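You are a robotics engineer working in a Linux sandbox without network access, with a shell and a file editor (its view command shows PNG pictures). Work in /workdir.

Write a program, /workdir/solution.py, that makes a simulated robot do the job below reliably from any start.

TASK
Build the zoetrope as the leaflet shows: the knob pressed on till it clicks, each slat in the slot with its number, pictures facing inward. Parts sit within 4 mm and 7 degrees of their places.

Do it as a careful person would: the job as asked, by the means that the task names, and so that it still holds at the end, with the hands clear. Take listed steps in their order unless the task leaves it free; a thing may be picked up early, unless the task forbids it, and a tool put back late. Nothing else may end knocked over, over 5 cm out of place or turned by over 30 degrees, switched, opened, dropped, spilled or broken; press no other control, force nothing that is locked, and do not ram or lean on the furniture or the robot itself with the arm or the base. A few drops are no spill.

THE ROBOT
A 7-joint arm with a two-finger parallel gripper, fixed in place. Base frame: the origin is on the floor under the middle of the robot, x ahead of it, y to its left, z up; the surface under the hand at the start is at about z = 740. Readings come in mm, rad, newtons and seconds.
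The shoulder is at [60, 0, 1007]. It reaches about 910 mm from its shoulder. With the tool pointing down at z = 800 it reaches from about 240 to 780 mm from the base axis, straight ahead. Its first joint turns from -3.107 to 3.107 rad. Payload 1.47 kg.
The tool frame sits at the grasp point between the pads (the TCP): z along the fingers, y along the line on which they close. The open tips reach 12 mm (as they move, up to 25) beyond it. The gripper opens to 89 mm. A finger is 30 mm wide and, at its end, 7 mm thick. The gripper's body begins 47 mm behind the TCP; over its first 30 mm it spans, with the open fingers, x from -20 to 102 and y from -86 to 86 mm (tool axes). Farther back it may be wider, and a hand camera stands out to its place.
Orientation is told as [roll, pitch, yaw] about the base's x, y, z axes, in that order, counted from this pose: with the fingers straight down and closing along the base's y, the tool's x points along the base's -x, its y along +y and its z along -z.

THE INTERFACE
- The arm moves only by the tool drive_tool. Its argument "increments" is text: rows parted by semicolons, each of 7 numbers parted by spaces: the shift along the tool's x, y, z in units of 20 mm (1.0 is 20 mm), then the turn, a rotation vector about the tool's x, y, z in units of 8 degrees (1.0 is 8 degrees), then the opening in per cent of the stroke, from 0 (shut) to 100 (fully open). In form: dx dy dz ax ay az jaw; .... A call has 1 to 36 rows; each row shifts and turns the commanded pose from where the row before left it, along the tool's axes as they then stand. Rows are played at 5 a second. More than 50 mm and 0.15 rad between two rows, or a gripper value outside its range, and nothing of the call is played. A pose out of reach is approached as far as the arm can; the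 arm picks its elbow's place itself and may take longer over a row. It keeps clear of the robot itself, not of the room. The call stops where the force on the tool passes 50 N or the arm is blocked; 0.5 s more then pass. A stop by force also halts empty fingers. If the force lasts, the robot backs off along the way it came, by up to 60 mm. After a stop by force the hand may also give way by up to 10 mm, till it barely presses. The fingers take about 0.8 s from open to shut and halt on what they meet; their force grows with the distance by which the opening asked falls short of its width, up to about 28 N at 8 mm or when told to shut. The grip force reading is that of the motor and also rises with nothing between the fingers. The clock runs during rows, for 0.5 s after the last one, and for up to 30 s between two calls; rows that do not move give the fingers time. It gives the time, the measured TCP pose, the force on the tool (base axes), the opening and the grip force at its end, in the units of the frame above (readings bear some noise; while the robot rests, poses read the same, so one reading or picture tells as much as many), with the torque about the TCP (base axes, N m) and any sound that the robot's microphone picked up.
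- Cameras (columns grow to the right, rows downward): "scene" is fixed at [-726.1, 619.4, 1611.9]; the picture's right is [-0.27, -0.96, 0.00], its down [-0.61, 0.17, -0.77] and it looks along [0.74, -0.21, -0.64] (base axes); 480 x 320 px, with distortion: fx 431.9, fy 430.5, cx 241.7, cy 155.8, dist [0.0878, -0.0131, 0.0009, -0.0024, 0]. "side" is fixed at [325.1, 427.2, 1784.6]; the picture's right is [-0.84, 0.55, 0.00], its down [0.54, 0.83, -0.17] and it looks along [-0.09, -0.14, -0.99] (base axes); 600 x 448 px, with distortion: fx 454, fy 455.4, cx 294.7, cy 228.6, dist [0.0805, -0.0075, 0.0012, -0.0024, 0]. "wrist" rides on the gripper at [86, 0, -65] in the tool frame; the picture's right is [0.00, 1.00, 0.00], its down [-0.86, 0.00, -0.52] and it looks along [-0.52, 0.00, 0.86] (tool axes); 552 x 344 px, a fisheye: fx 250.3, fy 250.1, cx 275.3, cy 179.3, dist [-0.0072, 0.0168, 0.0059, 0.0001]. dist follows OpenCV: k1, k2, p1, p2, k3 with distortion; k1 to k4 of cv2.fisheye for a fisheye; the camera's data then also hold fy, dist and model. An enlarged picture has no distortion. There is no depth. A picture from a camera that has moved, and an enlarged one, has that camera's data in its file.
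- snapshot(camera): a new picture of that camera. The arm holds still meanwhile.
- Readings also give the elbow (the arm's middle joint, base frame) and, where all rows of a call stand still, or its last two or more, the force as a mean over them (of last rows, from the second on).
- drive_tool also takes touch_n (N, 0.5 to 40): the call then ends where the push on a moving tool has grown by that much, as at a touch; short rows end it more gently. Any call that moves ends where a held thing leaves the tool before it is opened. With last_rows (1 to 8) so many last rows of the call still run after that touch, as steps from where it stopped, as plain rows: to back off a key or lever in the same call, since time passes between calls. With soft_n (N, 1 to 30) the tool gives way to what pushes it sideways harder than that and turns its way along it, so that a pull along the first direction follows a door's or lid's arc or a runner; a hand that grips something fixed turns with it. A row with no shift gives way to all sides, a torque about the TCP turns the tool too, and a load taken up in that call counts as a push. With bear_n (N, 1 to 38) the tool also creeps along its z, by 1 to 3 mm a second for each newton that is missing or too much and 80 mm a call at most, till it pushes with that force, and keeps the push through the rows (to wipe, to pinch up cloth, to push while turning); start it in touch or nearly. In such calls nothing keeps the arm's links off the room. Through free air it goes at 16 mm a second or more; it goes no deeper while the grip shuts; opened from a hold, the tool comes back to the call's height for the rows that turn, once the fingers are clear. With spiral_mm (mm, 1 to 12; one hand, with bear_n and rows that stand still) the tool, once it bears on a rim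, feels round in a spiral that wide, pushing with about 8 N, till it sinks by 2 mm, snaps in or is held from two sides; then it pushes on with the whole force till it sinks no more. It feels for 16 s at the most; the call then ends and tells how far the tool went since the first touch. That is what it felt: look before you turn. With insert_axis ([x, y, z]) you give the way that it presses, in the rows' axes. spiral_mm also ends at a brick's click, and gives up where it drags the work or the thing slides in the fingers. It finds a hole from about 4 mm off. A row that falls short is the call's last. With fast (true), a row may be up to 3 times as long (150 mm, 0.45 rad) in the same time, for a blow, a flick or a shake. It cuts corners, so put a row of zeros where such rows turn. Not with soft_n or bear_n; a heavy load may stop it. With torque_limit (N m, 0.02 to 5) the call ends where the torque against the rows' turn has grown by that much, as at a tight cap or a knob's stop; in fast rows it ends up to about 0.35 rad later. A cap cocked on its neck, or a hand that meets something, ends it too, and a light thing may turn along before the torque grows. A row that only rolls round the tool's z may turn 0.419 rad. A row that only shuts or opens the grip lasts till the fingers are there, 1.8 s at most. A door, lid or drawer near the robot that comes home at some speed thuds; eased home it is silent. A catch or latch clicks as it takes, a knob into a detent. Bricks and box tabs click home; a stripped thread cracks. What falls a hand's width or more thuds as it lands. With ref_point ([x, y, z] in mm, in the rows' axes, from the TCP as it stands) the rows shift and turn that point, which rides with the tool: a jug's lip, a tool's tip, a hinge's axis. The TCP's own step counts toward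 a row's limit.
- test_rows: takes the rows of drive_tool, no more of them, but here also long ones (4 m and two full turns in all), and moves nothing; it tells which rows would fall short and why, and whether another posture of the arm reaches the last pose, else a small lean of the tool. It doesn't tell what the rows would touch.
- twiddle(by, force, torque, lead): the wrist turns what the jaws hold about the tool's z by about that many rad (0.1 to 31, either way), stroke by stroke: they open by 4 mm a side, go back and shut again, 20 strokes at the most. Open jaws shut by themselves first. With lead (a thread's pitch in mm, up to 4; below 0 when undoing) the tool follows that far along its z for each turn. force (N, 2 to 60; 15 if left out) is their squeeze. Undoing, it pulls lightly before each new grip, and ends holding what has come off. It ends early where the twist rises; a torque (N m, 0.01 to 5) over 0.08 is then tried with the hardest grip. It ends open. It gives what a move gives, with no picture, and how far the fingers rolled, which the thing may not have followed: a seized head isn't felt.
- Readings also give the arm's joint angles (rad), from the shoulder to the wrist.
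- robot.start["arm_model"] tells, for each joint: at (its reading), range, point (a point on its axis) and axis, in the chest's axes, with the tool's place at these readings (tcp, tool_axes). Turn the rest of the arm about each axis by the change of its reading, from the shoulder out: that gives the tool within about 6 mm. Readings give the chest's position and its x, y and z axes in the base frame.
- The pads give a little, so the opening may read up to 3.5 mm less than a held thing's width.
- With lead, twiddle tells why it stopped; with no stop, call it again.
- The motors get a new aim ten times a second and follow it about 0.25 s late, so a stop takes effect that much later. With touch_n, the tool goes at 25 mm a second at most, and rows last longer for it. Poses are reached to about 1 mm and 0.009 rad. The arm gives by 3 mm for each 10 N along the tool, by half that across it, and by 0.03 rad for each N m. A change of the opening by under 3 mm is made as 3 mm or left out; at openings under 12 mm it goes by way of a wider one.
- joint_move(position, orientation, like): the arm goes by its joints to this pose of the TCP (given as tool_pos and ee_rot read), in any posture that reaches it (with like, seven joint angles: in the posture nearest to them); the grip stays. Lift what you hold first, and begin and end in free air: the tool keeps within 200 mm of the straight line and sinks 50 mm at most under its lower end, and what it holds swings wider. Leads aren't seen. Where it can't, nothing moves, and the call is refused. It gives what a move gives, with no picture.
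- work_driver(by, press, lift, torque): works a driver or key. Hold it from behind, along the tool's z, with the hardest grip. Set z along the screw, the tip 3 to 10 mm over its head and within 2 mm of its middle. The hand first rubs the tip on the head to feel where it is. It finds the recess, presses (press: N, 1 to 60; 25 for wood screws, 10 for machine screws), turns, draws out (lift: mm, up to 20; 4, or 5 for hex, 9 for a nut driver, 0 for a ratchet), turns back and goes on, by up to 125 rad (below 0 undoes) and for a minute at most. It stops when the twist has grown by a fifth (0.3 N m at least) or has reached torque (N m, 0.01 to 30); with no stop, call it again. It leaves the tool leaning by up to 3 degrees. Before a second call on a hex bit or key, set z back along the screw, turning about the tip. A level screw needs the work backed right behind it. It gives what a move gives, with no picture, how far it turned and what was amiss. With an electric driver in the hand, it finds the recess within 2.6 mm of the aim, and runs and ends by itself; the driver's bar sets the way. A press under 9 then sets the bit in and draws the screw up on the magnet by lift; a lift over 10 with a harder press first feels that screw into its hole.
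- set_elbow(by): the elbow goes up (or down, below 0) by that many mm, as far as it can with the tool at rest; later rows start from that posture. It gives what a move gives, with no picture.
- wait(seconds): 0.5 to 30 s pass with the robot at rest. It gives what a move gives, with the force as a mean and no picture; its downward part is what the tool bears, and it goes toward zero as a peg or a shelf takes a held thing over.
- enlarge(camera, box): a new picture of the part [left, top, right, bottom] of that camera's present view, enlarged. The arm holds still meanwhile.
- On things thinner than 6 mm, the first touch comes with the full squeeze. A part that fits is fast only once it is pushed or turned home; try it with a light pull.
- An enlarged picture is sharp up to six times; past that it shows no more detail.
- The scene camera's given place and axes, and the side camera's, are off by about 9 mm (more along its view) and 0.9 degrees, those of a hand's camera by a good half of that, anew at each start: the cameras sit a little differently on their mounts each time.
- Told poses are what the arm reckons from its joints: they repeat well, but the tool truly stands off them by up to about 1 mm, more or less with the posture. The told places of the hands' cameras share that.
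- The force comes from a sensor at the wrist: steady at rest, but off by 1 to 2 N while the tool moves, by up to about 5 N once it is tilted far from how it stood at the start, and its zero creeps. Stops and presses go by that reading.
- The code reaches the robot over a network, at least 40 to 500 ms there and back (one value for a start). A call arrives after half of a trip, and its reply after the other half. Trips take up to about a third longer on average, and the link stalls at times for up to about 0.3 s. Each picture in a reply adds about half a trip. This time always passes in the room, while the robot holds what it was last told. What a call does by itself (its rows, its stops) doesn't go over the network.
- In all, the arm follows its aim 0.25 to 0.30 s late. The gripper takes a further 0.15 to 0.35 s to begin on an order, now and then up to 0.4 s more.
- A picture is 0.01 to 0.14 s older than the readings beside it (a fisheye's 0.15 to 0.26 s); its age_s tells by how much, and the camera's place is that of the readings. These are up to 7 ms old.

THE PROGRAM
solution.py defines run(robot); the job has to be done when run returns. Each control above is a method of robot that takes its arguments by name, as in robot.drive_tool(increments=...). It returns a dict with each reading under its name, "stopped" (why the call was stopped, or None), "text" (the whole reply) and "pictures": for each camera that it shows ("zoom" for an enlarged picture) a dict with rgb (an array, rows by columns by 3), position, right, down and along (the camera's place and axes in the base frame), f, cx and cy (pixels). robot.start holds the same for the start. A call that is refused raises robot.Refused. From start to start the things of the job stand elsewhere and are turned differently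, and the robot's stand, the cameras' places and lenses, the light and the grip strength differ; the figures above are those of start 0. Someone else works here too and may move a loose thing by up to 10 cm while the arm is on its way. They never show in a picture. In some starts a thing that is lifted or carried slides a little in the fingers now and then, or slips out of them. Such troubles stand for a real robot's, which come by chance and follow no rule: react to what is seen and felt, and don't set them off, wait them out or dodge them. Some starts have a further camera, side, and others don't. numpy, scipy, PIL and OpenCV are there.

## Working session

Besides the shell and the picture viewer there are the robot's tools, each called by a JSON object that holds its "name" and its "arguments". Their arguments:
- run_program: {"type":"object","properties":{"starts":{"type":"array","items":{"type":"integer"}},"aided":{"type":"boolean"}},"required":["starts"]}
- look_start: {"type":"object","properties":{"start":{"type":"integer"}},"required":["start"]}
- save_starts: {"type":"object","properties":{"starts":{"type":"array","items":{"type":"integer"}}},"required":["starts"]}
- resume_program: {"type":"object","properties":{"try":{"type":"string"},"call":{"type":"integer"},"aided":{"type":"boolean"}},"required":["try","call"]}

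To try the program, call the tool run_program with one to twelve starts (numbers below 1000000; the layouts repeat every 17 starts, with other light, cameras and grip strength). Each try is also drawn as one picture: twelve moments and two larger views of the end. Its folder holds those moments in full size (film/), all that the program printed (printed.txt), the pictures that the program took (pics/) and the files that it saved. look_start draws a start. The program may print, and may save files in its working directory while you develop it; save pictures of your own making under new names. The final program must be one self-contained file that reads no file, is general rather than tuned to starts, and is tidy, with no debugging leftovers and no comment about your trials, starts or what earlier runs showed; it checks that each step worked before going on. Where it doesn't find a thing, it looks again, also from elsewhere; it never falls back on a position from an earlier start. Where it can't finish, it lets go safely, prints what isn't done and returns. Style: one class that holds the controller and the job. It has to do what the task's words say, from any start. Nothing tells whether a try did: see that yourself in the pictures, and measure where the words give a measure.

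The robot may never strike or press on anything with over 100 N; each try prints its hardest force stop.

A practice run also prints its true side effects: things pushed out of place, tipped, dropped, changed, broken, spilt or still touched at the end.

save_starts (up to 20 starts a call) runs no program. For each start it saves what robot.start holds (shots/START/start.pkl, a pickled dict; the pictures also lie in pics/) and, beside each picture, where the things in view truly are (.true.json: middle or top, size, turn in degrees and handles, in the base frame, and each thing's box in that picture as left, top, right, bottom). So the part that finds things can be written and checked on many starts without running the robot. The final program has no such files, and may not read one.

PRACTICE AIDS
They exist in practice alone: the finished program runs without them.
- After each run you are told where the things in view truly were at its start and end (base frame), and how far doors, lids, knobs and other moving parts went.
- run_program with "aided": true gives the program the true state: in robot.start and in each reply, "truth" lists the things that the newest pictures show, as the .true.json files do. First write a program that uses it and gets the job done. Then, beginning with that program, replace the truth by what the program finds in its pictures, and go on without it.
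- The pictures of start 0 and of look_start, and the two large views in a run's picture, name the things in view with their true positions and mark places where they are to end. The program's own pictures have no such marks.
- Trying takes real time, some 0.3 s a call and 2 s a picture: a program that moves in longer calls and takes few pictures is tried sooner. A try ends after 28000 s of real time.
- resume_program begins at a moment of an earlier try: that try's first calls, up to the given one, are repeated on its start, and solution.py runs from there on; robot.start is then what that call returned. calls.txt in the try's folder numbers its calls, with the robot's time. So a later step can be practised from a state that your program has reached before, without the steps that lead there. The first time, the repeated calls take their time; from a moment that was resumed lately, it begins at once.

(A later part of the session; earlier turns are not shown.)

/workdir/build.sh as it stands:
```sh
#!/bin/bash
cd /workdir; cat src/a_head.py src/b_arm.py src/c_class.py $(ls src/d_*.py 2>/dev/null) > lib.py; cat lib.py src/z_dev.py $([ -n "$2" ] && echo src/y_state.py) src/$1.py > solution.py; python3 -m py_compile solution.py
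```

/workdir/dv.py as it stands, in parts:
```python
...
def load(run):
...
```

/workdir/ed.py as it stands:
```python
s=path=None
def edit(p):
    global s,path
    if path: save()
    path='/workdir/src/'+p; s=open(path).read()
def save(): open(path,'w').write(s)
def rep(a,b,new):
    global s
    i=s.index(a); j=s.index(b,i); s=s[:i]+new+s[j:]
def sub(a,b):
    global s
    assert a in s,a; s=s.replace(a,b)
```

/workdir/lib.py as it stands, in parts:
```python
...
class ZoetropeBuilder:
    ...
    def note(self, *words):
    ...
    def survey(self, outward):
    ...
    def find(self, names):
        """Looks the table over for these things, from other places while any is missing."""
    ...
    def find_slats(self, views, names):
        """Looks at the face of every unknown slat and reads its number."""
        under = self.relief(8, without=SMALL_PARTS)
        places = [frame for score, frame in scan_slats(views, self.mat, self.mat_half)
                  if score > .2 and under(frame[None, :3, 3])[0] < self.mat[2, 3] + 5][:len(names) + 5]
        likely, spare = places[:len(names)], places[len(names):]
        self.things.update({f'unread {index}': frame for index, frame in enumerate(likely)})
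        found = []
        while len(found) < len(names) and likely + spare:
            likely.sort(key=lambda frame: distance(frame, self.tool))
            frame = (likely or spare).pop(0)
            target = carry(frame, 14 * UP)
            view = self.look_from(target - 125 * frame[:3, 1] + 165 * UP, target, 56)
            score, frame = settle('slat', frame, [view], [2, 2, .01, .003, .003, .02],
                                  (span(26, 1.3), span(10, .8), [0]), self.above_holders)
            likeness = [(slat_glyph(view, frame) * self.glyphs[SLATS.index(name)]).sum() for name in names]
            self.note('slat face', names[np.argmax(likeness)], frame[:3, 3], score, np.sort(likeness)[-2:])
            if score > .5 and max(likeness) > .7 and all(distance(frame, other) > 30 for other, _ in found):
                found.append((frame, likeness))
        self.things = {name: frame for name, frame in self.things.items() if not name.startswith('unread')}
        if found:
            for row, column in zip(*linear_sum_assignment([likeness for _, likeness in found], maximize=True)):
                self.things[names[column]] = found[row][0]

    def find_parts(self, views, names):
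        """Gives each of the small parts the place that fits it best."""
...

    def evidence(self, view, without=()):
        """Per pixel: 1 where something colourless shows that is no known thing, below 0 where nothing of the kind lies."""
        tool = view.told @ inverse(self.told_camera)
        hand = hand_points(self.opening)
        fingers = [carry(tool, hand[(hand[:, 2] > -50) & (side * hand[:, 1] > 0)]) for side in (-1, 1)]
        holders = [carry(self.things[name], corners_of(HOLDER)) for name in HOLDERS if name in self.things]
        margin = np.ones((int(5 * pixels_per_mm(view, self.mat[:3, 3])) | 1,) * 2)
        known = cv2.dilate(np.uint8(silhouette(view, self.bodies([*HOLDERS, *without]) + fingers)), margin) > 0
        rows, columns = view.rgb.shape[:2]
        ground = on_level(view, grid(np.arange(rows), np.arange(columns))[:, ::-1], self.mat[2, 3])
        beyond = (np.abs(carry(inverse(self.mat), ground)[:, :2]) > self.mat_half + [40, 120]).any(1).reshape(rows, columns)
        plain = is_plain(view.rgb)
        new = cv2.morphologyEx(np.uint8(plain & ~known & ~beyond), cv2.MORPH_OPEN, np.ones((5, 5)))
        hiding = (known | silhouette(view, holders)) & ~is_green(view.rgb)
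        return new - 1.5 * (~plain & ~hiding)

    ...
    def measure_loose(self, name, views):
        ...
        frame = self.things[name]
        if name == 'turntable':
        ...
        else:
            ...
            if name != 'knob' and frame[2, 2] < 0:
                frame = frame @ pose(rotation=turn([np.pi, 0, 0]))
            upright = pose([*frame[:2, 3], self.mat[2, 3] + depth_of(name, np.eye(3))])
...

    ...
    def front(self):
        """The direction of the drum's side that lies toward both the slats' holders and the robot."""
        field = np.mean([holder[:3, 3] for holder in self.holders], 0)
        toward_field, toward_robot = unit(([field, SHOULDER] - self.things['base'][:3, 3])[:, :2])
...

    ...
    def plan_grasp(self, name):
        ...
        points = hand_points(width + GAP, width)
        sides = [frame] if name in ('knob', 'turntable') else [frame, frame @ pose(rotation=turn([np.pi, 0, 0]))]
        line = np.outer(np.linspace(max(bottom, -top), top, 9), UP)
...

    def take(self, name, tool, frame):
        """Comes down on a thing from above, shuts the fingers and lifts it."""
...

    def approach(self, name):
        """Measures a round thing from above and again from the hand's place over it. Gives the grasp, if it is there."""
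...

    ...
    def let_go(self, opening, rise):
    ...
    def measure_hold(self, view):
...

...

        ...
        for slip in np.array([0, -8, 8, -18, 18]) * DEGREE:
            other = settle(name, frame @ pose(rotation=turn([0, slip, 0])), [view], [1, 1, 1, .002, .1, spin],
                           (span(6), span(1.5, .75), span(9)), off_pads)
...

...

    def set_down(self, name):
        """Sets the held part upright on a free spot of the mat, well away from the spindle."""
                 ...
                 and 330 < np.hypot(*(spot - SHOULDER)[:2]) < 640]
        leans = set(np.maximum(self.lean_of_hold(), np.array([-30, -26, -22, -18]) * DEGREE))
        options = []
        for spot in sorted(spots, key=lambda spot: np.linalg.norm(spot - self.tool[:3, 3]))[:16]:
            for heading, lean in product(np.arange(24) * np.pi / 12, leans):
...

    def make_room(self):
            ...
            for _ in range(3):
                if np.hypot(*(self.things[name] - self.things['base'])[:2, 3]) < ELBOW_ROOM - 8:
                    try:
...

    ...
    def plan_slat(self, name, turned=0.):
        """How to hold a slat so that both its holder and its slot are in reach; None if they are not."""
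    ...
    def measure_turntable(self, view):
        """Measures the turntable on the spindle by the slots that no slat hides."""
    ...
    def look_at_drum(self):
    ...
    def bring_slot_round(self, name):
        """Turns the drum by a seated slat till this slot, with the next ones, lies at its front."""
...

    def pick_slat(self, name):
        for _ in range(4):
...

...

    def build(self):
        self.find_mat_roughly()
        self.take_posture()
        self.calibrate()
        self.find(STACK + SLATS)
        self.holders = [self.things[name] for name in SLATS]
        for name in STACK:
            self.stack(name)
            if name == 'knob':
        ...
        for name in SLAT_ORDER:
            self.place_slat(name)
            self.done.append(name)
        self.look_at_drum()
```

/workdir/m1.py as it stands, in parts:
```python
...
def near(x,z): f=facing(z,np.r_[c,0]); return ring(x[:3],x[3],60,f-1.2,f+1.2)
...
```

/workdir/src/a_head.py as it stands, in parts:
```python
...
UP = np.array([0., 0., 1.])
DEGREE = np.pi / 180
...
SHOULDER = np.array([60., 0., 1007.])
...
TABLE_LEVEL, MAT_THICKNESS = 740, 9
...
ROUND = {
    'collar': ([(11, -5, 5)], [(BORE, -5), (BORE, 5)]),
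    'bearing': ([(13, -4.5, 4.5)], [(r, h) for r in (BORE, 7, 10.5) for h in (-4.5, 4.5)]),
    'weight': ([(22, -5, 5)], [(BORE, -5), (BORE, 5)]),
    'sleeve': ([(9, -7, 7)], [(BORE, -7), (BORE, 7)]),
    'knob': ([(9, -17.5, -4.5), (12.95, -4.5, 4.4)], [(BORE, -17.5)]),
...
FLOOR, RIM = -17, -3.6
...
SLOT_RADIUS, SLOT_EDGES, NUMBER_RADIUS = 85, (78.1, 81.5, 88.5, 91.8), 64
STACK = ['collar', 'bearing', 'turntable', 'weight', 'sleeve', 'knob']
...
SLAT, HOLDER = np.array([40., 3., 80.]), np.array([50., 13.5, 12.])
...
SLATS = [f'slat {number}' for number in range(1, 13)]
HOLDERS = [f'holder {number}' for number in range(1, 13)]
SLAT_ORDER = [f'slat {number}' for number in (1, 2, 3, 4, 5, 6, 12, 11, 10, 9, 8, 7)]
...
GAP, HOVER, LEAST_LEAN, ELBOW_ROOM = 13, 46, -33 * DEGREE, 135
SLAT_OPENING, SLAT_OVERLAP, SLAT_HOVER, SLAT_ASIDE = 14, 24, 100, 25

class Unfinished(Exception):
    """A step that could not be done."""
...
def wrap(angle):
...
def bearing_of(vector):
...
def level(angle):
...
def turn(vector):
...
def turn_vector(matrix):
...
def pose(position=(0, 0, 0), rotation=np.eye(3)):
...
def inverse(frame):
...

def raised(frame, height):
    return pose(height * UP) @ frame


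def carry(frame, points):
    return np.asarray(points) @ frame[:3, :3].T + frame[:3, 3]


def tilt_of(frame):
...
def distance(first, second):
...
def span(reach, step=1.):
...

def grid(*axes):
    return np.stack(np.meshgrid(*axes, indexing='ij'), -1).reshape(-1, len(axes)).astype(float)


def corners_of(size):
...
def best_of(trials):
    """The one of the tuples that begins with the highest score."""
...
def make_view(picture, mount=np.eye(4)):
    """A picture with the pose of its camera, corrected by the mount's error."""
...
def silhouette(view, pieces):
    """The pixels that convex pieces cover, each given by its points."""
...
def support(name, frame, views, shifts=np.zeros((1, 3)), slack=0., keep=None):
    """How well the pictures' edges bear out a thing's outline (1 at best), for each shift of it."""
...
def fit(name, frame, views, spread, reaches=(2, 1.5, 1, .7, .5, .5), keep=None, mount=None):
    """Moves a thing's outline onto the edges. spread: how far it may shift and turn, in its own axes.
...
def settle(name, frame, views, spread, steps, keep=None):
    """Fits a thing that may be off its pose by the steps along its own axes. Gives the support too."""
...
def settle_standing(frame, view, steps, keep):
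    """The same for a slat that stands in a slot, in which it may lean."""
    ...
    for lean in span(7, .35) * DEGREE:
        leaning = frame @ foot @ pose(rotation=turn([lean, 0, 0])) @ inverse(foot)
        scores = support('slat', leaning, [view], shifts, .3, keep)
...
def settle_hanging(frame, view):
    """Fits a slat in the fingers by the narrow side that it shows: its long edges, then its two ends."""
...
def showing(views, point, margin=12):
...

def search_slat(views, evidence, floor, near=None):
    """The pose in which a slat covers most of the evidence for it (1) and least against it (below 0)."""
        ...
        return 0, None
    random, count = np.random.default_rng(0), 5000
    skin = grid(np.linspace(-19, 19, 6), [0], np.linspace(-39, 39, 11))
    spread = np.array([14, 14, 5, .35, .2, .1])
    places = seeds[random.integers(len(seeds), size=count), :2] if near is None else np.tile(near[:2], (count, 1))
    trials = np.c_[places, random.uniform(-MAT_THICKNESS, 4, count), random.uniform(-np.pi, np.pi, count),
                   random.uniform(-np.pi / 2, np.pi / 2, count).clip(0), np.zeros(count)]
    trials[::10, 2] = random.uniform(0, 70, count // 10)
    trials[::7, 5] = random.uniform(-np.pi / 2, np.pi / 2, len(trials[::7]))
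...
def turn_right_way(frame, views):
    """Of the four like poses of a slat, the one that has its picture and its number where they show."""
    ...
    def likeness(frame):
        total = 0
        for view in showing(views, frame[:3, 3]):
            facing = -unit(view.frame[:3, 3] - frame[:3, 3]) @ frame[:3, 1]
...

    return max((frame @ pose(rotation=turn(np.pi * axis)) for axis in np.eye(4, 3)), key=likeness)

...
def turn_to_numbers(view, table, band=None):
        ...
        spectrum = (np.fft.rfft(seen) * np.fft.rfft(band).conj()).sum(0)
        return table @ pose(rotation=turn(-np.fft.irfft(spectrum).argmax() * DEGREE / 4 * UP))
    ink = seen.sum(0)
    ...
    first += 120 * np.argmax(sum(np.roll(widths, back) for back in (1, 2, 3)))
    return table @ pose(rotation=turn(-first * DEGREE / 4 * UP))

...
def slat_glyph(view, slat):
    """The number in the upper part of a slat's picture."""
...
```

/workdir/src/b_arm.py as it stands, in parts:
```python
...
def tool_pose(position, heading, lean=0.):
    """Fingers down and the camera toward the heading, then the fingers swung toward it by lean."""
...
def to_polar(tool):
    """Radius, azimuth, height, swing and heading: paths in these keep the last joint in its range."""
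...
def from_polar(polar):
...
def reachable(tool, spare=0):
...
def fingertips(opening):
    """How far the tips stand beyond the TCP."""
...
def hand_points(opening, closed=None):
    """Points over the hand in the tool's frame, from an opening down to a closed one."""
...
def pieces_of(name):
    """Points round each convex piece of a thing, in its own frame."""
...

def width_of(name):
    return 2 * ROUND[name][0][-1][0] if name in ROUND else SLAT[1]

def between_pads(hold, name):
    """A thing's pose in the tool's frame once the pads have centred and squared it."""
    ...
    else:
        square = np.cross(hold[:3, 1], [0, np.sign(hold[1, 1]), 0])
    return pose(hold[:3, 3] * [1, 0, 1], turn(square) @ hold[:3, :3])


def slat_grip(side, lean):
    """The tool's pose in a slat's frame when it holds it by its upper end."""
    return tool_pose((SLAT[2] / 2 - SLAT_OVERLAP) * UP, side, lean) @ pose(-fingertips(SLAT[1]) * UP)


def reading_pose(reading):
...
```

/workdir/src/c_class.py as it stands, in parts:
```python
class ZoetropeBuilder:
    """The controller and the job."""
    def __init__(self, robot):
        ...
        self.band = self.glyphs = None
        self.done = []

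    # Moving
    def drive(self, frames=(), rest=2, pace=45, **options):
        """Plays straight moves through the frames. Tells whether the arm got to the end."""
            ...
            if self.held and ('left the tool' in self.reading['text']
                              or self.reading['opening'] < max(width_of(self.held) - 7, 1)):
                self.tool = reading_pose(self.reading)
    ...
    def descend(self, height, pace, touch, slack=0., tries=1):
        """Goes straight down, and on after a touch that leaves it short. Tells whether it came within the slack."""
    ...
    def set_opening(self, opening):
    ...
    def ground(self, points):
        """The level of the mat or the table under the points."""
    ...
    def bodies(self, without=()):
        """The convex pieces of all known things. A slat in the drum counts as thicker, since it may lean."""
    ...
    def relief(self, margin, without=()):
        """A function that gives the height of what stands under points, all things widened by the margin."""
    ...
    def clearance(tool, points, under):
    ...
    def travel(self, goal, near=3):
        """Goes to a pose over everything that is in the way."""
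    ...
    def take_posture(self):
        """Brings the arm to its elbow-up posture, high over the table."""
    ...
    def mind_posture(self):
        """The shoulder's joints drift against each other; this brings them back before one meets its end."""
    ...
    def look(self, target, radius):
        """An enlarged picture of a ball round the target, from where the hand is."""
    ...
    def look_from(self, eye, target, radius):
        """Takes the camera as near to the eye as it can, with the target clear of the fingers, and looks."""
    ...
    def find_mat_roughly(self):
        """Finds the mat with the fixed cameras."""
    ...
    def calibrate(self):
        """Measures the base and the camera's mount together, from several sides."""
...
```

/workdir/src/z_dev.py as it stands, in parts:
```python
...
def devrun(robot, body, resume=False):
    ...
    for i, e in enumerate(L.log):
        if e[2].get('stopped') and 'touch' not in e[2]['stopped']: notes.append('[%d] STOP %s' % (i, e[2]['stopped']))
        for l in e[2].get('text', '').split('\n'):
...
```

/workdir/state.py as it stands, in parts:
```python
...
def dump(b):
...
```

View /workdir/v/m.png

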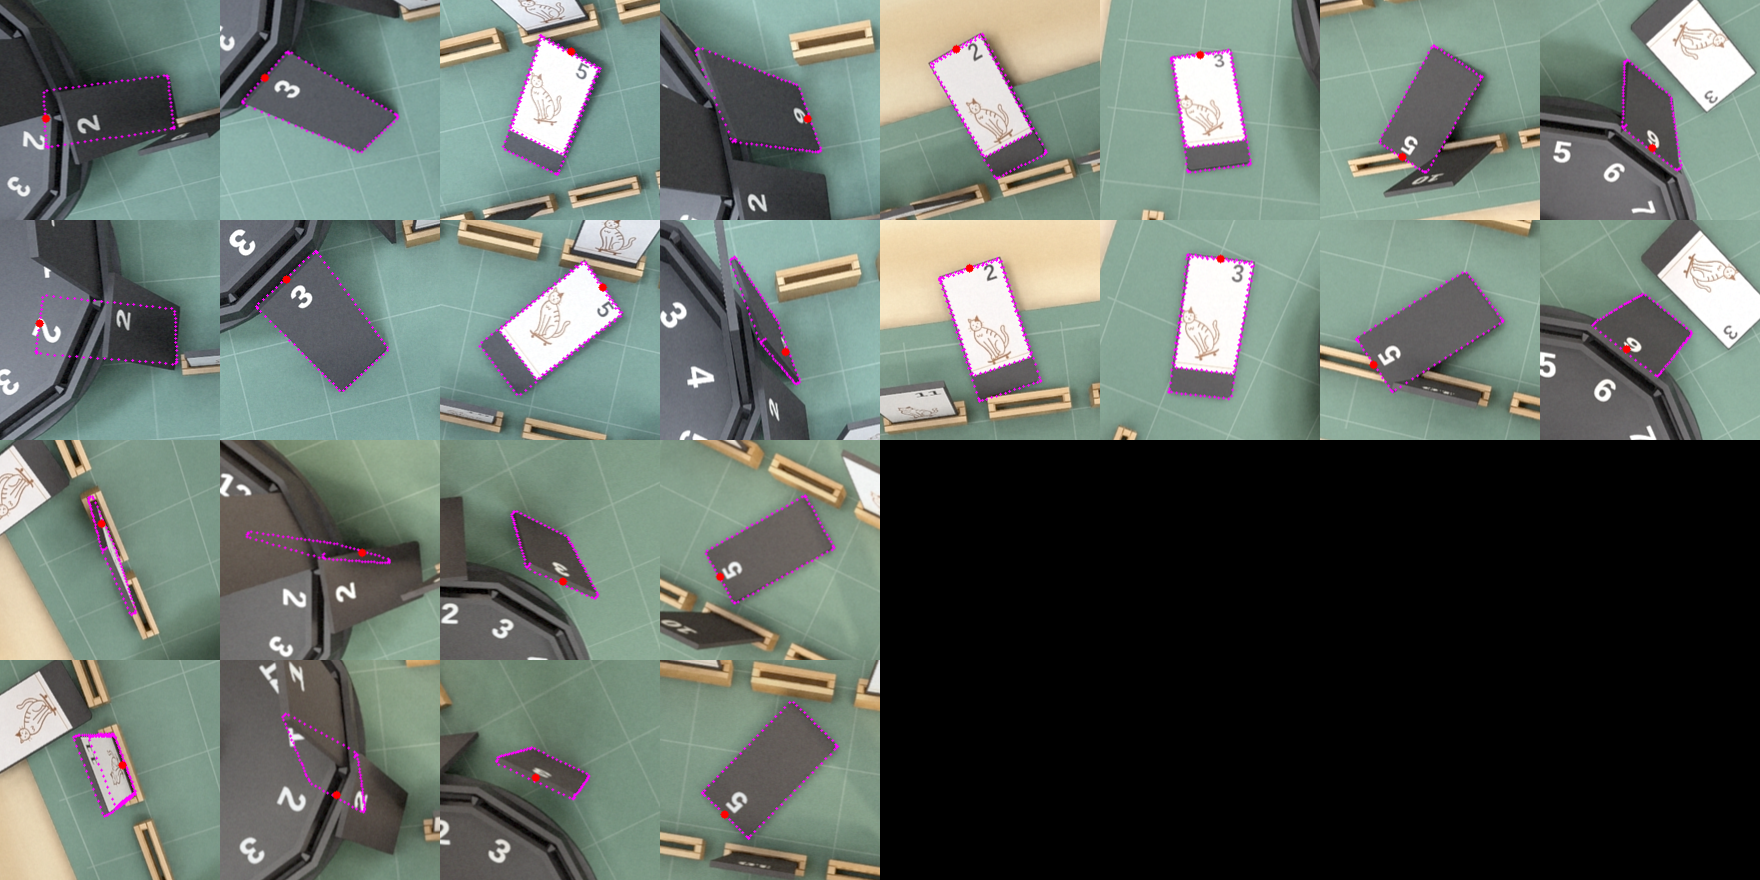

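```bash
cd /workdir && cat > /tmp/e1.py <<'EOF'
from ed import *
edit('a_head.py')
sub("""        total = 0
        for view in showing(views, frame[:3, 3]):""","""        total = .3 * frame[2, 2]
        for view in showing(views, frame[:3, 3]):""")
sub("def search_slat(views, evidence, floor, near=None):","def search_slat(views, evidence, floor, seed=0):")
sub("np.random.default_rng(0), 5000","np.random.default_rng(seed), 5000")
sub("""    places = seeds[random.integers(len(seeds), size=count), :2] if near is None else np.tile(near[:2], (count, 1))
    trials = np.c_[places, random.uniform(-MAT_THICKNESS, 4, count), random.uniform(-np.pi, np.pi, count),
                   random.uniform(-np.pi / 2, np.pi / 2, count).clip(0), np.zeros(count)]
""","""    trials = np.c_[random.choice(seeds[:, :2], count), random.uniform(-MAT_THICKNESS, 4, count),
                   random.uniform(-np.pi, np.pi, count), random.uniform(-1, np.pi / 2, count).clip(0), np.zeros(count)]
""")
sub('''def raised(frame, height):
    return pose(height * UP) @ frame
''','''def raised(frame, height):
    return pose(height * UP) @ frame


def turned(frame, vector):
    """A pose turned about its own origin and axes."""
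    return frame @ pose(rotation=turn(vector))
''')
sub("return max((frame @ pose(rotation=turn(np.pi * axis)) for axis","return max((turned(frame, np.pi * axis) for axis")
sub("leaning = frame @ foot @ pose(rotation=turn([lean, 0, 0])) @ inverse(foot)","leaning = turned(frame @ foot, [lean, 0, 0]) @ inverse(foot)")
sub("return table @ pose(rotation=turn(-np.fft.irfft(spectrum).argmax() * DEGREE / 4 * UP))","return turned(table, -np.fft.irfft(spectrum).argmax() * DEGREE / 4 * UP)")
sub("return table @ pose(rotation=turn(-first * DEGREE / 4 * UP))","return turned(table, -first * DEGREE / 4 * UP)")
sub('''def grid(*axes):''','''def apart(first, second):
    """The level distance between two poses."""
    return np.linalg.norm(first[:2, 3] - second[:2, 3])


def grid(*axes):''')
sub("SLAT_OPENING, SLAT_OVERLAP, SLAT_HOVER, SLAT_ASIDE = 14, 24, 100, 25","SLAT_OPENING, SLAT_OVERLAP, SLAT_HOVER, SLAT_ASIDE = 14, 24, 104, 25\nMOST_SLANT, LIFT = 62 * DEGREE, 32")

edit('b_arm.py')
rep("def width_of(name):","def between_pads",'''def width_of(name, hold=None):
    """A thing's width between the pads; a slat's depends on its pose in the tool's frame."""
    return 2 * ROUND[name][0][-1][0] if name in ROUND else SLAT[np.argmax(np.abs(hold[1, :3]))]


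''')
sub("""        square = np.cross(hold[:3, 1], [0, np.sign(hold[1, 1]), 0])
""","""        across = hold[:3, np.argmax(np.abs(hold[1, :3]))]
        square = np.cross(across, [0, np.sign(across[1]), 0])
""")
rep("def slat_grip(","\0",'') if False else None
sub('''    return tool_pose((SLAT[2] / 2 - SLAT_OVERLAP) * UP, side, lean) @ pose(-fingertips(SLAT[1]) * UP)
''','''    middle = tool_pose((SLAT[2] - SLAT_OVERLAP) / 2 * UP, side, lean)
    return middle @ pose((SLAT_OVERLAP / 2 - fingertips(SLAT[1])) * UP)


def edge_grip(side, slant, height, offset):
    """The same when it holds it by its long edges, at that height of the slat and that far off the pads' middle."""
    return tool_pose(height * UP, side * np.pi / 2, slant) @ pose([offset, 0, 8 - fingertips(SLAT[0])])
''')

edit('c_class.py')
sub("max(width_of(self.held) - 7, 1)","max(width_of(self.held, self.hold) - 7, 1)")

edit('d_job.py')
sub("frame = frame @ pose(rotation=turn([np.pi, 0, 0]))","frame = turned(frame, [np.pi, 0, 0])")
sub("[frame, frame @ pose(rotation=turn([np.pi, 0, 0]))]","[frame, turned(frame, [np.pi, 0, 0])]")
sub("frame @ pose(rotation=turn([0, slip, 0]))","turned(frame, [0, slip, 0])")
sub("np.mean([holder[:3, 3] for holder in self.holders], 0)","np.mean([self.things[holder][:3, 3] for holder in HOLDERS], 0)")
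sub("""                self.things[names[column]] = found[row][0]
""","""                self.things[names[column]] = found[row][0]
                self.things[HOLDERS[SLATS.index(names[column])]] = raised(found[row][0], (HOLDER[2] - SLAT[2]) / 2)
""")
sub("np.hypot(*(self.things[name] - self.things['base'])[:2, 3]) < ELBOW_ROOM - 8","apart(self.things[name], self.things['base']) < ELBOW_ROOM - 8")
rep("    def take(self","    def approach(",'''    def take(self, name, tool, frame, feel=0.):
        """Comes down on a thing from above, shuts the fingers and lifts it. It may feel for the ground on the way."""
        opening = self.opening
        self.drive([raised(tool, self.tool[2, 3] - tool[2, 3])], rest=1)
        down = self.descend(tool[2, 3] + 2 * feel, 4, 5, slack=2.5)
        if down and (not feel or self.descend(tool[2, 3] - feel, 1, 3, slack=2 * feel + 1)):
            self.set_opening(0)
            hold = between_pads(inverse(reading_pose(self.reading)) @ frame, name)
            self.note('shut', name, self.reading['opening'], self.reading['finger_force'], self.reading['wrist_force'])
            if -4.5 < self.reading['opening'] - width_of(name, hold) < 2.5:
                self.held, self.hold = name, hold
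                self.drive([raised(self.tool, LIFT)], pace=12, rest=1)
                return True
            self.set_opening(opening)
        self.drive([raised(self.tool, 40)])
        return False

''')
rep("    def set_down(self, name):","        leans = set(",'''    def free_spots(self, room):
        """Spots of the mat with that much room round them, well away from the spindle, the nearest first."""
        spots = carry(self.mat, grid(*(span(size - 50, 15) for size in self.mat_half), [0]))
        spots = [spot for spot in spots[self.relief(room)(spots) < self.mat[2, 3] + 1]
                 if np.linalg.norm(spot - self.things['base'][:3, 3]) > ELBOW_ROOM + 20
                 and 330 < np.hypot(*(spot - SHOULDER)[:2]) < 640]
        return sorted(spots, key=lambda spot: np.linalg.norm(spot - self.tool[:3, 3]))

    def set_down(self, name):
        """Sets the held part upright on a free spot of the mat."""
        under, points = self.relief(3), hand_points(width_of(name) + 8, width_of(name))
''')
sub("for spot in sorted(spots, key=lambda spot: np.linalg.norm(spot - self.tool[:3, 3]))[:16]:","for spot in self.free_spots(48)[:16]:")
rep("        known = cv2.dilate(","        rows, columns = view.rgb.shape[:2]",'''        white = cv2.morphologyEx(np.uint8(view.rgb.min(2) > 150), cv2.MORPH_OPEN, margin) > 0
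        known = cv2.dilate(np.uint8(silhouette(view, self.bodies([*HOLDERS, 'turntable']) + fingers)), margin) > 0
        known |= (cv2.dilate(np.uint8(silhouette(view, self.bodies(HOLDERS))), margin) > 0) & ~white
''')
sub("def evidence(self, view, without=()):","def evidence(self, view):")
rep("    def pick_slat(self","    def build(self",'''    def stands_in(self, name, seat):
        """Looks at a slot from the side that a slat's picture would face. Measures the slat if it stands there."""
        target = carry(seat, 8 * UP)
        view = self.look_from(target - 125 * seat[:3, 1] + 170 * UP, target, 58)

        def above_slot(points, _view):
            return points[:, 2] > seat[2, 3] - 26

        _, frame = settle_standing(seat, view, (span(6, .75), span(1, .5), np.arange(-2, 12, .7)), above_slot)
        frame = fit('slat', frame, [view], [1, .05, .3, .003, .05, .01], (1, .7, .5), above_slot)
        score = support('slat', frame, [view], keep=above_slot)[0]
        likeness = (slat_glyph(view, frame) * self.glyphs[SLATS.index(name)]).sum()
        self.note('stands', name, score, likeness, (inverse(seat) @ frame)[:3, 3], turn_vector((inverse(seat) @ frame)[:3, :3]) / DEGREE)
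        if min(score, likeness) > .5:
            self.things[name] = frame
        return min(score, likeness) > .5

    def free_seats(self, name):
        """The poses in which a slat can stand in a holder that no other slat is in, facing either way."""
        others = [self.things[other] for other in SLATS if other != name and other in self.things]
        return [turned(raised(self.things[holder], (SLAT[2] - HOLDER[2]) / 2), facing * UP)
                for holder, facing in product(HOLDERS, (0, np.pi))
                if all(apart(self.things[holder], other) > 35 for other in others)]

    def look_round(self, target, height, radius):
        """Pictures of a place from three sides, the side of the drum left out."""
        base = self.things['base'][:3, 3]
        open_side = bearing_of(target - base if np.linalg.norm(target - base) < 190 else SHOULDER - target)
        return [self.look_from(target + height * (UP + .5 * level(open_side + angle * DEGREE)), target, radius)
                for angle in (-85, 0, 85)]

    def measure_fallen(self, name, views):
        """Finds a slat in any pose in these pictures. Tells how well it fits."""
        self.things.pop(name, None)
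        evidence, fits = [self.evidence(view) for view in views], []
        for seed in range(3):
            cover, frame = search_slat(views, evidence, self.mat[2, 3], seed)
            if cover > .15:
                frame = fit('slat', turn_right_way(frame, views), views, [3, 3, 3, .1, .1, .1], (3, 2, 1.5, 1))
                frame = fit('slat', turn_right_way(frame, views), views, [2, 2, 2, .05, .05, .05], (1.5, 1, .7, .5))
                fits.append((support('slat', frame, showing(views, frame[:3, 3]))[0], frame))
        if not fits:
            return 0
        score, self.things[name] = best_of(fits)
        self.note('fallen', name, cover, [round(float(f[0]), 2) for f in fits], self.things[name][:3, 3], tilt_of(self.things[name]) / DEGREE, self.things[name][2, :2])
        return score

    def find_slat(self, name):
        """Looks for a slat in the slots near the place where it was last, then round that place, then all over."""
        last = self.things[name]
        for seat in [self.slot(name)] + self.free_seats(name):
            if apart(seat, last) < 45 and seat[:3, 1] @ last[:3, 1] > .5 and self.stands_in(name, seat):
                return
        del self.things[name]
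        place = np.r_[last[:2, 3], self.mat[2, 3]]
        for outward in (None, -55, 55):
            if self.measure_fallen(name, self.survey(outward) if outward else self.look_round(place, 290, 150)):
                if self.measure_fallen(name, self.look_round(self.things[name][:3, 3], 190, 70)) > .4:
                    return
        self.things[name] = last
        raise Unfinished(f'{name} is not in sight')

    def way_out(self, frame):
        """The level shift that takes a slat out from under the turntable."""
        table = self.things['turntable']
        points = carry(frame, pieces_of('slat')[0]) - table[:3, 3]
        nearest = np.hypot(*points[points[:, 2] < FLOOR - 5, :2].T).min(initial=np.inf)
        return pose(max(106 - nearest, 0) * level(bearing_of(frame[:3, 3] - table[:3, 3])))

    def edge_grips(self, frame, under):
        """The tool's poses in which it can take a fallen slat by its long edges, each after its cost."""
        points = hand_points(SLAT[0] + GAP, SLAT[0])
        tips = points[:, 2] > fingertips(SLAT[0]) - 12
        line, way_out, grips = np.outer(span(SLAT[2] / 2, .5), UP), self.way_out(frame), []
        for side, slant, height, offset in product((-1, 1), span(170, 10) * DEGREE, (30, 12, -12, -30), (-10, 0, 10)):
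            tool = frame @ edge_grip(side, slant, height, offset)
            if tool[2, 2] > -np.cos(MOST_SLANT) or not (reachable(tool, 4) and reachable(raised(tool, 50), 4)):
                continue
            placed = carry(tool, points)
            tool = raised(tool, max((under(placed) - placed[:, 2] + 4 * ~tips).max(), 0))
            x, _, z = carry(inverse(tool) @ frame, line).T
            contact = np.sum((abs(x) < 15) & (abs(z - fingertips(SLAT[0]) + 9) < 9)) / 2
            if contact > 2.2 and z.min() > -35 and self.clearance(raised(way_out @ tool, LIFT), points, under) > 4:
                grips.append((3 / contact + (np.pi - tilt_of(tool)) ** 2 + abs(height) / 100, tool))
        return grips

    def plan_move(self, frame, grips, goals, under, fall):
        """The best grip and goal for moving a fallen slat, letting it go no higher than that; None if there is none."""
        options = []
        for (cost, tool), goal in product(grips, goals):
            end = goal @ inverse(frame) @ tool
            if end[2, 2] < -np.cos(MOST_SLANT):
                options.append((cost + (np.pi - tilt_of(end)) ** 2 + distance(tool, end) / 600, tool, end))
        for _, tool, end in sorted(options, key=lambda option: option[0]):
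            if reachable(end, 5) and reachable(raised(end, 60), 5):
                lack = max((1 if fall else 6) - self.clearance(end, hand_points(SLAT[0] + GAP, SLAT[0]), under), 0)
                if lack <= fall:
                    return tool, raised(end, lack) @ inverse(tool) @ frame
        return None

    def stand(self, name, seat):
        """Stands the slat that is held by its edges in a holder."""
        holder = raised(seat, (HOLDER[2] - SLAT[2]) / 2)
        self.travel(raised(seat @ inverse(self.hold), 32))
        view, tool = self.look(carry(seat, 4 * UP), 62), reading_pose(self.reading)
        hold = self.hold
        score, frame = best_of([settle('slat', turned(tool @ hold, [droop, 0, 0]), [view], [.5, 1.5, 1.5, .05, .003, .003],
                                       (span(1), span(6), span(6))) for droop in span(12, 6) * DEGREE])
        self.note('edge hold', score, (inverse(tool @ hold) @ frame)[:3, 3], turn_vector((inverse(tool @ hold) @ frame)[:3, :3]) / DEGREE)
        if score > .5:
            self.hold = inverse(tool) @ frame
        score, found = settle('holder', holder, [view], [1, 1, .001, 1e-4, 1e-4, .005], (span(1.5, .5), span(1.5, .5), [0]))
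        self.note('holder', score, (inverse(holder) @ found)[:3, 3])
        if score > .5 and distance(found, holder) < 3:
            seat = found @ inverse(holder) @ seat
        for miss in sorted(grid(span(1.5, 1.5), span(3, 1.5), [0]), key=lambda miss: np.hypot(1.5 * miss[0], miss[1])):
            end = seat @ pose(miss) @ inverse(self.hold)
            self.drive([raised(self.tool, end[2, 3] + 21 - self.tool[2, 3]), raised(end, 21)], pace=10, rest=3)
            if self.descend(end[2, 3] + 1, 1.2, 3, slack=6):
                break
        self.note('stood', miss, self.tool[2, 3] - end[2, 3])

    def rescue(self, name):
        """Stands a fallen slat in a holder or, where the arm can't yet, lays it flat in the open."""
        frame, seats, under = self.things[name], self.free_seats(name), self.relief(3, without=[name])
        grips = self.edge_grips(frame, under)
        plan = standing = self.plan_move(frame, grips, seats, under, 0)
        for spot, side, face in product([] if plan or not grips else self.free_spots(55)[::5], (-1, 1), (-1, 1)):
            flat = pose(spot + 2 * UP, turn(bearing_of(spot - SHOULDER) * UP + (side < 0) * np.pi * UP) @ turn([face * np.pi / 2, 0, 0]))
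            plan = self.plan_move(frame, grips, [flat], under, 20)
            if plan and self.plan_move(flat, self.edge_grips(flat, under), seats, under, 0):
                break
        if not plan:
            raise Unfinished(f'{name} lies where the fingers cannot take it')
        tool, goal = plan
        self.note('rescue', name, len(grips), standing is not None, to_polar(tool)[3:] / DEGREE, to_polar(goal @ inverse(frame) @ tool)[3:] / DEGREE, goal[:3, 3])
        self.mind_posture()
        self.opening = SLAT[0] + GAP
        self.travel(raised(tool, 50))
        if self.take(name, tool, frame, feel=2.5):
            self.drive([self.way_out(frame) @ self.tool], pace=10, rest=0)
            if standing:
                self.stand(name, goal)
            else:
                self.travel(raised(goal @ inverse(self.hold), 30))
                self.descend(self.tool[2, 3] - 30, 2, 3)
            self.let_go(SLAT[0] + GAP, 60)

    def pick_slat(self, name):
        """Takes a standing slat by its upper end. Tells whether it has it."""
        grip = self.plan_slat(name)
        if grip is None:
            raise Unfinished(f'{name} and its slot are not both in reach')
        self.mind_posture()
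        self.opening = SLAT_OPENING + 6
        frame = self.things[name]
        self.travel(raised(frame @ grip, SLAT_OVERLAP + 31))
        view = self.look(carry(frame, 18 * UP), 48)
        score, found = settle_standing(frame, view, (span(1.5, .5), span(.5, .5), [0]), lambda points, _: points[:, 2] > frame[2, 3] - 25)
        self.note('slat', name, score, carry(inverse(frame) @ found, 40 * UP)[:2])
        if score > .35:
            frame = self.things[name] = found
        elif name not in self.doubted:
            self.doubted.add(name)
            return False
        return self.take(name, frame @ grip, frame)

    def insert(self, name):
        """Puts the held slat into its slot and lets it go. Tells whether it surely went to the bottom."""
        taken = self.hold
        for along in (0, 0, 2, -2, 4, -4):
            self.travel(raised(self.slot(name) @ pose([0, SLAT_ASIDE, 0]) @ inverse(self.hold), SLAT_HOVER))
            tool = reading_pose(self.reading)
            view = self.look(carry(tool @ taken, [np.sign(taken[0, 0]) * SLAT[0] / 2, 0, 6]), 38)
            self.hold = inverse(tool) @ settle_hanging(tool @ taken, view)
            self.note('hold', name, (inverse(taken) @ self.hold)[:3, 3], np.sign(taken[0, 0]))
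            self.measure_turntable(self.look(self.things['turntable'][:3, 3], 118))
            seated = self.slot(name) @ pose([along, 0, 0]) @ inverse(self.hold)
            self.travel(raised(seated, SLAT_HOVER))
            self.drive([raised(seated, SLAT_HOVER - 8)], rest=0)
            self.descend(seated[2, 3] + 16, 5, 5)
            self.descend(seated[2, 3] - 3, 1.1, 4, slack=4.5, tries=3)
            height = reading_pose(self.reading)[2, 3]
            self.note('in', name, height - seated[2, 3], height - (self.slot(name) @ inverse(taken))[2, 3])
            if height < seated[2, 3] + 7.5:
                sure = height < (self.slot(name) @ inverse(taken))[2, 3] + 2
                self.let_go(SLAT_OPENING, SLAT_OVERLAP + 31)
                return sure and self.shows_in_slot(name, self.look(carry(self.slot(name), 18 * UP), 48))
            self.drive([raised(self.tool, seated[2, 3] + SLAT_HOVER - self.tool[2, 3])], pace=10)
        raise Unfinished(f'{name} does not go into its slot')

    def shows_in_slot(self, name, view):
        """Whether a picture from above shows a slat standing in this slot."""
        slot = self.slot(name)
        score, frame = settle_standing(slot, view, (span(3, .75), span(1, .5), span(2)), lambda points, _: points[:, 2] > slot[2, 3] - 22)
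        self.note('shows', name, score)
        return score > .33

    def is_home(self, name):
        """Whether a slat, as last measured, stands at the bottom of its slot."""
        step = inverse(self.slot(name)) @ self.things[name]
        return np.hypot(*step[:2, 3]) < 9 and step[2, 3] < 2 and step[1, 1] > .98 and step[0, 0] > .998

    def place_slat(self, name):
        for _ in range(10):
            try:
                if tilt_of(self.things[name]) > 12 * DEGREE:
                    self.rescue(name)
                else:
                    self.bring_slot_round(name)
                    if self.pick_slat(name) and self.insert(name):
                        break
            except Dropped:
                self.note('DROPPED', name, self.tool[:3, 3])
                self.opening = SLAT_OPENING
            if apart(self.things[name], self.things['base']) < 170:
                self.look_at_drum()
            self.find_slat(name)
            if self.is_home(name):
                break
        else:
            raise Unfinished(f'{name} is not in its slot')
        self.things[name] = self.slot(name)
        self.done.append(name)

''')
rep("    def build(self","        for name in STACK:\n            self.stack",'''    def build(self):
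        self.find_mat_roughly()
        self.take_posture()
        if not (self.calibrate() or self.calibrate()):
            raise Unfinished('the base could not be measured')
        self.find(STACK + SLATS)
''')
sub("""            self.place_slat(name)
            self.done.append(name)
""","""            self.place_slat(name)
""")
edit('c_class.py')
sub("        self.done = []\n","        self.done, self.doubted = [], set()\n")
save()
EOF
python3 /tmp/e1.py && ./build.sh x_full && python3 -m pyflakes lib.py; tail -22 src/d_job.py; grep -n "in  *\|^\[.*\] in " runs/013_start13/notes.txt | head -3; grep -h "cal " runs/01[0-4]*/notes.txt | cut -c1-100 | awk '{print $NF}' | tr '\n' ' '
```

```text
            if self.is_home(name):
                break
        else:
            raise Unfinished(f'{name} is not in its slot')
        self.things[name] = self.slot(name)
        self.done.append(name)

    def build(self):
        self.find_mat_roughly()
        self.take_posture()
        if not (self.calibrate() or self.calibrate()):
            raise Unfinished('the base could not be measured')
        self.find(STACK + SLATS)
        for name in STACK:
            self.stack(name)
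            if name == 'knob':
                self.press_knob()
            self.done.append(name)
        self.look_at_drum()
        for name in SLAT_ORDER:
            self.place_slat(name)
        self.look_at_drum()
82:[160] STOP stopped in row 13: the force on the tool changed by as much as was asked; the commanded pose now lies on the row's line, as far along as the tool got
92:[178] in slat 1 -1.70 [-0.2, -0.5, 1.1]
93:[178] STOP stopped in row 19: the force on the tool changed by as much as was asked; the commanded pose now lies on the row's line, as far along as the tool got
[0.87] [0.9] [0.88] [0.88] [0.86] [0.91] [0.88] [0.88] [0.92] [0.94] [0.95] [0.92] [0.91] [0.95] [0.93] [0.93] 
python3.13: No module named pyflakes
```

```bash
cd /workdir && cat > /tmp/e1.py <<'EOF'
from ed import *
edit('c_class.py')
sub("        self.done, self.doubted = [], set()\n","        self.done = []\n")
edit('d_job.py')
sub("""        elif name not in self.doubted:
            self.doubted.add(name)
            return False
""","")
sub('''    def place_slat(self, name):''','''    def is_standing(self, name):
        """Whether a slat, as last measured, stands in a holder or in the drum."""
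        frame = self.things[name]
        return tilt_of(frame) < 12 * DEGREE and (apart(frame, self.things['base']) < SLOT_EDGES[-1]
                                                 or any(apart(frame, self.things[holder]) < 9 for holder in HOLDERS))

    def place_slat(self, name):''')
sub("""                if tilt_of(self.things[name]) > 12 * DEGREE:
                    self.rescue(name)
                else:
                    self.bring_slot_round(name)
                    if self.pick_slat(name) and self.insert(name):
                        break
""","""                if self.is_standing(name):
                    self.bring_slot_round(name)
                    if self.pick_slat(name) and self.insert(name):
                        break
                else:
                    self.rescue(name)
""")
rep("        for name in SLAT_ORDER:\n            self.place_slat(name)","        self.look_at_drum()\n",'''        for name in SLAT_ORDER * 2:
            try:
                if name not in self.done:
                    self.place_slat(name)
            except Unfinished as problem:
                self.note('POSTPONED', problem)
                if self.held:
                    raise
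''')
save()
EOF
python3 /tmp/e1.py; cat > src/x_trouble.py <<'EOF'

DROPS=('slat 2','slat 4','slat 12')
def body(b):
    rng=np.random.default_rng(int(abs(b.tool[0,3]*b.tool[1,3])*1000)%100000+int(b.lens['rgb'].sum()%1000))
    left=set(DROPS); real=b.insert
    def insert(name):
        if name not in left: return real(name)
        left.remove(name)
        goal=raised(b.slot(name) @ pose([0, SLAT_ASIDE, 0]) @ inverse(b.hold), SLAT_HOVER)
        if rng.random()<.6: b.drive([pose([*rng.normal(size=2)*6,rng.uniform(0,50)])@b.tool],rest=0)
        else:
            top=raised(b.tool,70); a=to_polar(top); d=to_polar(goal)-a; u=rng.uniform(0,.5)
            b.drive([top]+[raised(from_polar(a+d*v),d[2]*(min(3*v,1)-v)) for v in np.linspace(0,u,5)],rest=0)
        b.note('RELEASE',name,b.tool[:3,3]); b.things[name]=b.tool@b.hold; b.held=None; b.set_opening(12)
        raise Dropped
    b.insert=insert
    b.build()
def run(robot): devrun(robot, body)
EOF
sed -i "s/if e\[2\].get('stopped') and 'touch' not in e\[2\]\['stopped'\]/if e[2].get('stopped') and 'as much as was asked' not in e[2]['stopped']/" src/z_dev.py
./build.sh x_trouble && cat > /tmp/r1.py <<'EOF'
import sys; sys.path.insert(0,'/workdir')
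from dv import *
C=pickle.load(open('/tmp/C.pkl','rb')); found={}
class Stop(Exception): pass
for run,tag,s,P in C:
    B=ZoetropeBuilder.__new__(ZoetropeBuilder); B.__dict__.update(s); B.things=dict(s['things']); B.things.update(found.setdefault(run,{})); name=tag[7:]
    V=[make_view(p,s['mount']) for p in P]; B.note=lambda *w: None
    sc=B.measure_fallen(name,V)
    if not sc: print('none'); continue
    found[run][name]=B.things[name]; B.things={k:v for k,v in B.things.items() if k==name or k not in found[run]}
    def stop(*w): print('   ',*w[2:]); raise Stop
    B.note=stop; t=time.time(); print(run[9:],name,'%.2f tilt %.0f'%(sc,tilt_of(B.things[name])/DEGREE),B.is_standing(name),end='')
    try: B.rescue(name)
    except Stop: pass
    except Unfinished as e: print('   ',e)
    if time.time()-t>3: print('   %.1fs'%(time.time()-t))
EOF
python3 /tmp/r1.py
```

```text
start6 slat 2 0.28 tilt 76 False    slat 2 lies where the fingers cannot take it
start6 slat 3 0.63 tilt 40 False    56 True [ 3.97 -8.64 26.88] [  6.02 -49.39   6.88] [406.42 272.97 789.32]
start6 slat 5 0.68 tilt 83 False    16 False [  3.65  -9.35 -22.84] [-0.   -0.   91.09] [263.91 543.16 751.17]
start6 slat 6 0.59 tilt 161 False    17 False [ 40.35   7.71 -78.07] [29.99  0.56 91.06] [263.91 543.16 755.1 ]
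start7 slat 2 0.63 tilt 91 False    26 False [  -4.74    9.39 -150.43] [ -9.99   0.43 -92.45] [262.13 277.11 769.9 ]
start7 slat 3 0.80 tilt 90 False    slat 3 lies where the fingers cannot take it
start7 slat 5 0.63 tilt 82 False    slat 5 lies where the fingers cannot take it
start7 slat 6 0.65 tilt 12 False    73 True [-0.78  1.91 20.18] [ 3.19 -9.67 17.77] [371.9  165.46 789.04]
start7 slat 11 0.70 tilt 3 True    85 True [-1.15  2.57 16.4 ] [ 0.18 -0.31 16.44] [572.72 275.95 788.88]
none
start14 slat 3 0.80 tilt 1 False    98 True [ 3.26 -8.73 21.16] [-1.32 -9.47 -7.1 ] [300.26 309.36 788.68]
start14 slat 5 0.75 tilt 90 False    slat 5 lies where the fingers cannot take it
```

```bash
cd /workdir && cat > /tmp/e1.py <<'EOF'
from ed import *
edit('d_job.py')
sub("""        score, self.things[name] = best_of(fits)
""","""        score, frame = best_of(fits)
        corners = carry(frame, corners_of(SLAT * [1, 0, 1]))
        floor = self.ground(frame[:3, 3]) + SLAT[1] / 2
        if np.abs(corners[:, 2] - floor).max() < 3:
            frame = pose([*frame[:2, 3], floor], turn(np.cross(frame[:3, 1], np.sign(frame[2, 1]) * UP)) @ frame[:3, :3])
        self.things[name] = frame
""")
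save()
EOF
python3 /tmp/e1.py; ./build.sh x_trouble; python3 /tmp/r1.py
```

```text
start6 slat 2 0.28 tilt 76 False    slat 2 lies where the fingers cannot take it
start6 slat 3 0.63 tilt 40 False    56 True [ 3.97 -8.64 26.88] [  6.02 -49.39   6.88] [406.42 272.97 789.32]
start6 slat 5 0.68 tilt 83 False    16 False [  3.65  -9.35 -22.84] [-0.   -0.   91.09] [263.91 543.16 751.17]
start6 slat 6 0.59 tilt 161 False    17 False [ 40.35   7.71 -78.07] [29.99  0.56 91.06] [263.91 543.16 755.1 ]
start7 slat 2 0.63 tilt 90 False    24 False [  -4.93    8.7  -150.48] [ -9.99   0.43 -92.46] [262.13 277.11 770.01]
start7 slat 3 0.80 tilt 90 False    slat 3 lies where the fingers cannot take it
start7 slat 5 0.63 tilt 82 False    slat 5 lies where the fingers cannot take it
start7 slat 6 0.65 tilt 12 False    73 True [-0.78  1.91 20.18] [ 3.19 -9.67 17.77] [371.9  165.46 789.04]
start7 slat 11 0.68 tilt 3 True    85 True [-0.78  2.68 16.37] [ 0.18 -0.31 16.44] [572.72 275.95 788.88]
none
start14 slat 3 0.80 tilt 1 False    98 True [ 3.26 -8.73 21.16] [-1.32 -9.47 -7.1 ] [300.26 309.36 788.68]
start14 slat 5 0.75 tilt 90 False    slat 5 lies where the fingers cannot take it
```

```bash
cd /workdir && cat > /tmp/r2.py <<'EOF'
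import sys; sys.path.insert(0,'/workdir')
from dv import *
C=pickle.load(open('/tmp/C.pkl','rb')); found={}; S=[]
for run,tag,s,P in C:
    B=ZoetropeBuilder.__new__(ZoetropeBuilder); B.__dict__.update(s); B.things=dict(s['things']); B.things.update(found.setdefault(run,{})); name=tag[7:]
    V=[make_view(p,s['mount']) for p in P]; B.note=lambda *w: None
    if not B.measure_fallen(name,V): continue
    found[run][name]=B.things[name]; B.things={k:v for k,v in B.things.items() if k==name or k not in found[run]}
    S.append((run,name,{k:v for k,v in B.__dict__.items() if k!='note'}))
pickle.dump(S,open('/tmp/S.pkl','wb'))
EOF
python3 /tmp/r2.py; cat > /tmp/r3.py <<'EOF'
import sys; sys.path.insert(0,'/workdir')
from dv import *
S=pickle.load(open('/tmp/S.pkl','rb'))
for k in (2,4,5,6,10):
    run,name,s=S[k]; B=ZoetropeBuilder.__new__(ZoetropeBuilder); B.__dict__.update(s); f=B.things[name]
    under=B.relief(3,without=[name]); G=B.edge_grips(f,under)
    print(run,name,f[:3,3],B.mat[2,3],len(G),'spots',len(B.free_spots(55)),len(B.free_spots(45)),'r %.0f'%np.hypot(*(f[:3,3]-SHOULDER)[:2]),'top dir %.0f'%(wrap(bearing_of(f[:3,2])-bearing_of(f[:3,3]-SHOULDER))/DEGREE),'to base %.0f'%apart(f,B.things['base']))
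    print('   slants',sorted({int(round(np.arccos(-(inverse(f)@t)[2,2])/DEGREE)) for c,t in G}))
EOF
python3 /tmp/r3.py
```

```text
runs/014_start6 slat 5 [524.99 242.36 756.44] 749.1657613688056 16 spots 63 84 r 524 top dir -23 to base 270
   slants [60, 70, 80, 90, 100]
runs/014_start7 slat 2 [641.35 279.79 750.57] 749.0702827718545 24 spots 177 202 r 645 top dir 30 to base 278
   slants [80, 90, 100, 110]
runs/014_start7 slat 3 [319.89 255.21 750.57] 749.0702827718545 0 spots 169 194 r 364 top dir 105 to base 142
   slants []
runs/014_start7 slat 5 [425.75 157.56 758.42] 749.0702827718545 0 spots 176 201 r 398 top dir 159 to base 229
   slants []
runs/014_start14 slat 5 [381.63 308.51 750.68] 749.1845328733087 0 spots 73 83 r 446 top dir 146 to base 228
   slants []
```

```bash
cd /workdir && cat > /tmp/r3.py <<'EOF'
import sys; sys.path.insert(0,'/workdir')
from dv import *
S=pickle.load(open('/tmp/S.pkl','rb')); ims=[]
for k in (2,4,5,6,10):
    run,name,s=S[k]; B=ZoetropeBuilder.__new__(ZoetropeBuilder); B.__dict__.update(s); f=B.things[name]
    under=B.relief(3,without=[name]); pts=hand_points(53,40)
    for side,slant,h in ((1,90,0),(1,-90,0),(1,50,12),(1,-50,12),(-1,50,12),(-1,-50,12)):
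        t=f@edge_grip(side,slant*DEGREE,h,0)
        if t[2,2]>0: continue
        P=carry(t,pts); c=P[:,2]-under(P); j=c.argmin(); print(k,side,slant,reachable(t,4),'%.1f'%c[j],pts[j],under(P[j:j+1])-B.mat[2,3])
    g=grid(span(200,1),span(200,1),[0])+f[:3,3]; im=(under(g).reshape(401,401)-740)*1.7
    im=cv2.cvtColor(np.clip(im,0,255).astype(np.uint8)[::-1,::-1],cv2.COLOR_GRAY2BGR).copy()
    c=(carry(f,[[-20,0,-40],[20,0,-40],[20,0,40],[-20,0,40]])-f[:3,3])[:,1::-1]*-1+200; cv2.polylines(im,[c.astype(np.int32)],True,(0,0,255)); ims.append(im[20:380,20:380])
cv2.imwrite('v/m.png',np.hstack(ims))
EOF
python3 /tmp/r3.py
```

```text
2 1 90 True -6.6 [-15.5   33.5   23.87] [0.]
2 1 50 True -66.3 [ 17.   -26.83   2.87] [80.03]
2 -1 -50 False -66.3 [-17.    26.83   2.87] [80.03]
4 1 90 True -6.5 [ 3.1  33.5  23.87] [0.]
4 1 50 False -162.5 [112.  14. -83.] [167.77]
4 -1 -50 False -128.1 [-115.     -0.97 -200.  ] [221.]
5 1 90 True -51.8 [17.   43.5  -1.63] [70.82]
5 1 50 True -59.6 [ 17.    52.   -11.13] [70.82]
5 -1 -50 True -59.6 [-17.   -52.   -11.13] [70.82]
6 1 -90 True -71.5 [-15.5   26.75  23.87] [80.16]
6 1 -50 True -80.2 [-15.5   20.    23.87] [80.16]
6 -1 50 False -80.2 [ 15.5  -20.    23.87] [80.16]
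10 1 -90 True -41.1 [ 16.   -63.   -21.13] [79.63]
10 1 -50 True -79.2 [-17.    40.5    2.87] [79.73]
10 -1 50 True -79.2 [ 17.   -40.5    2.87] [79.73]
```

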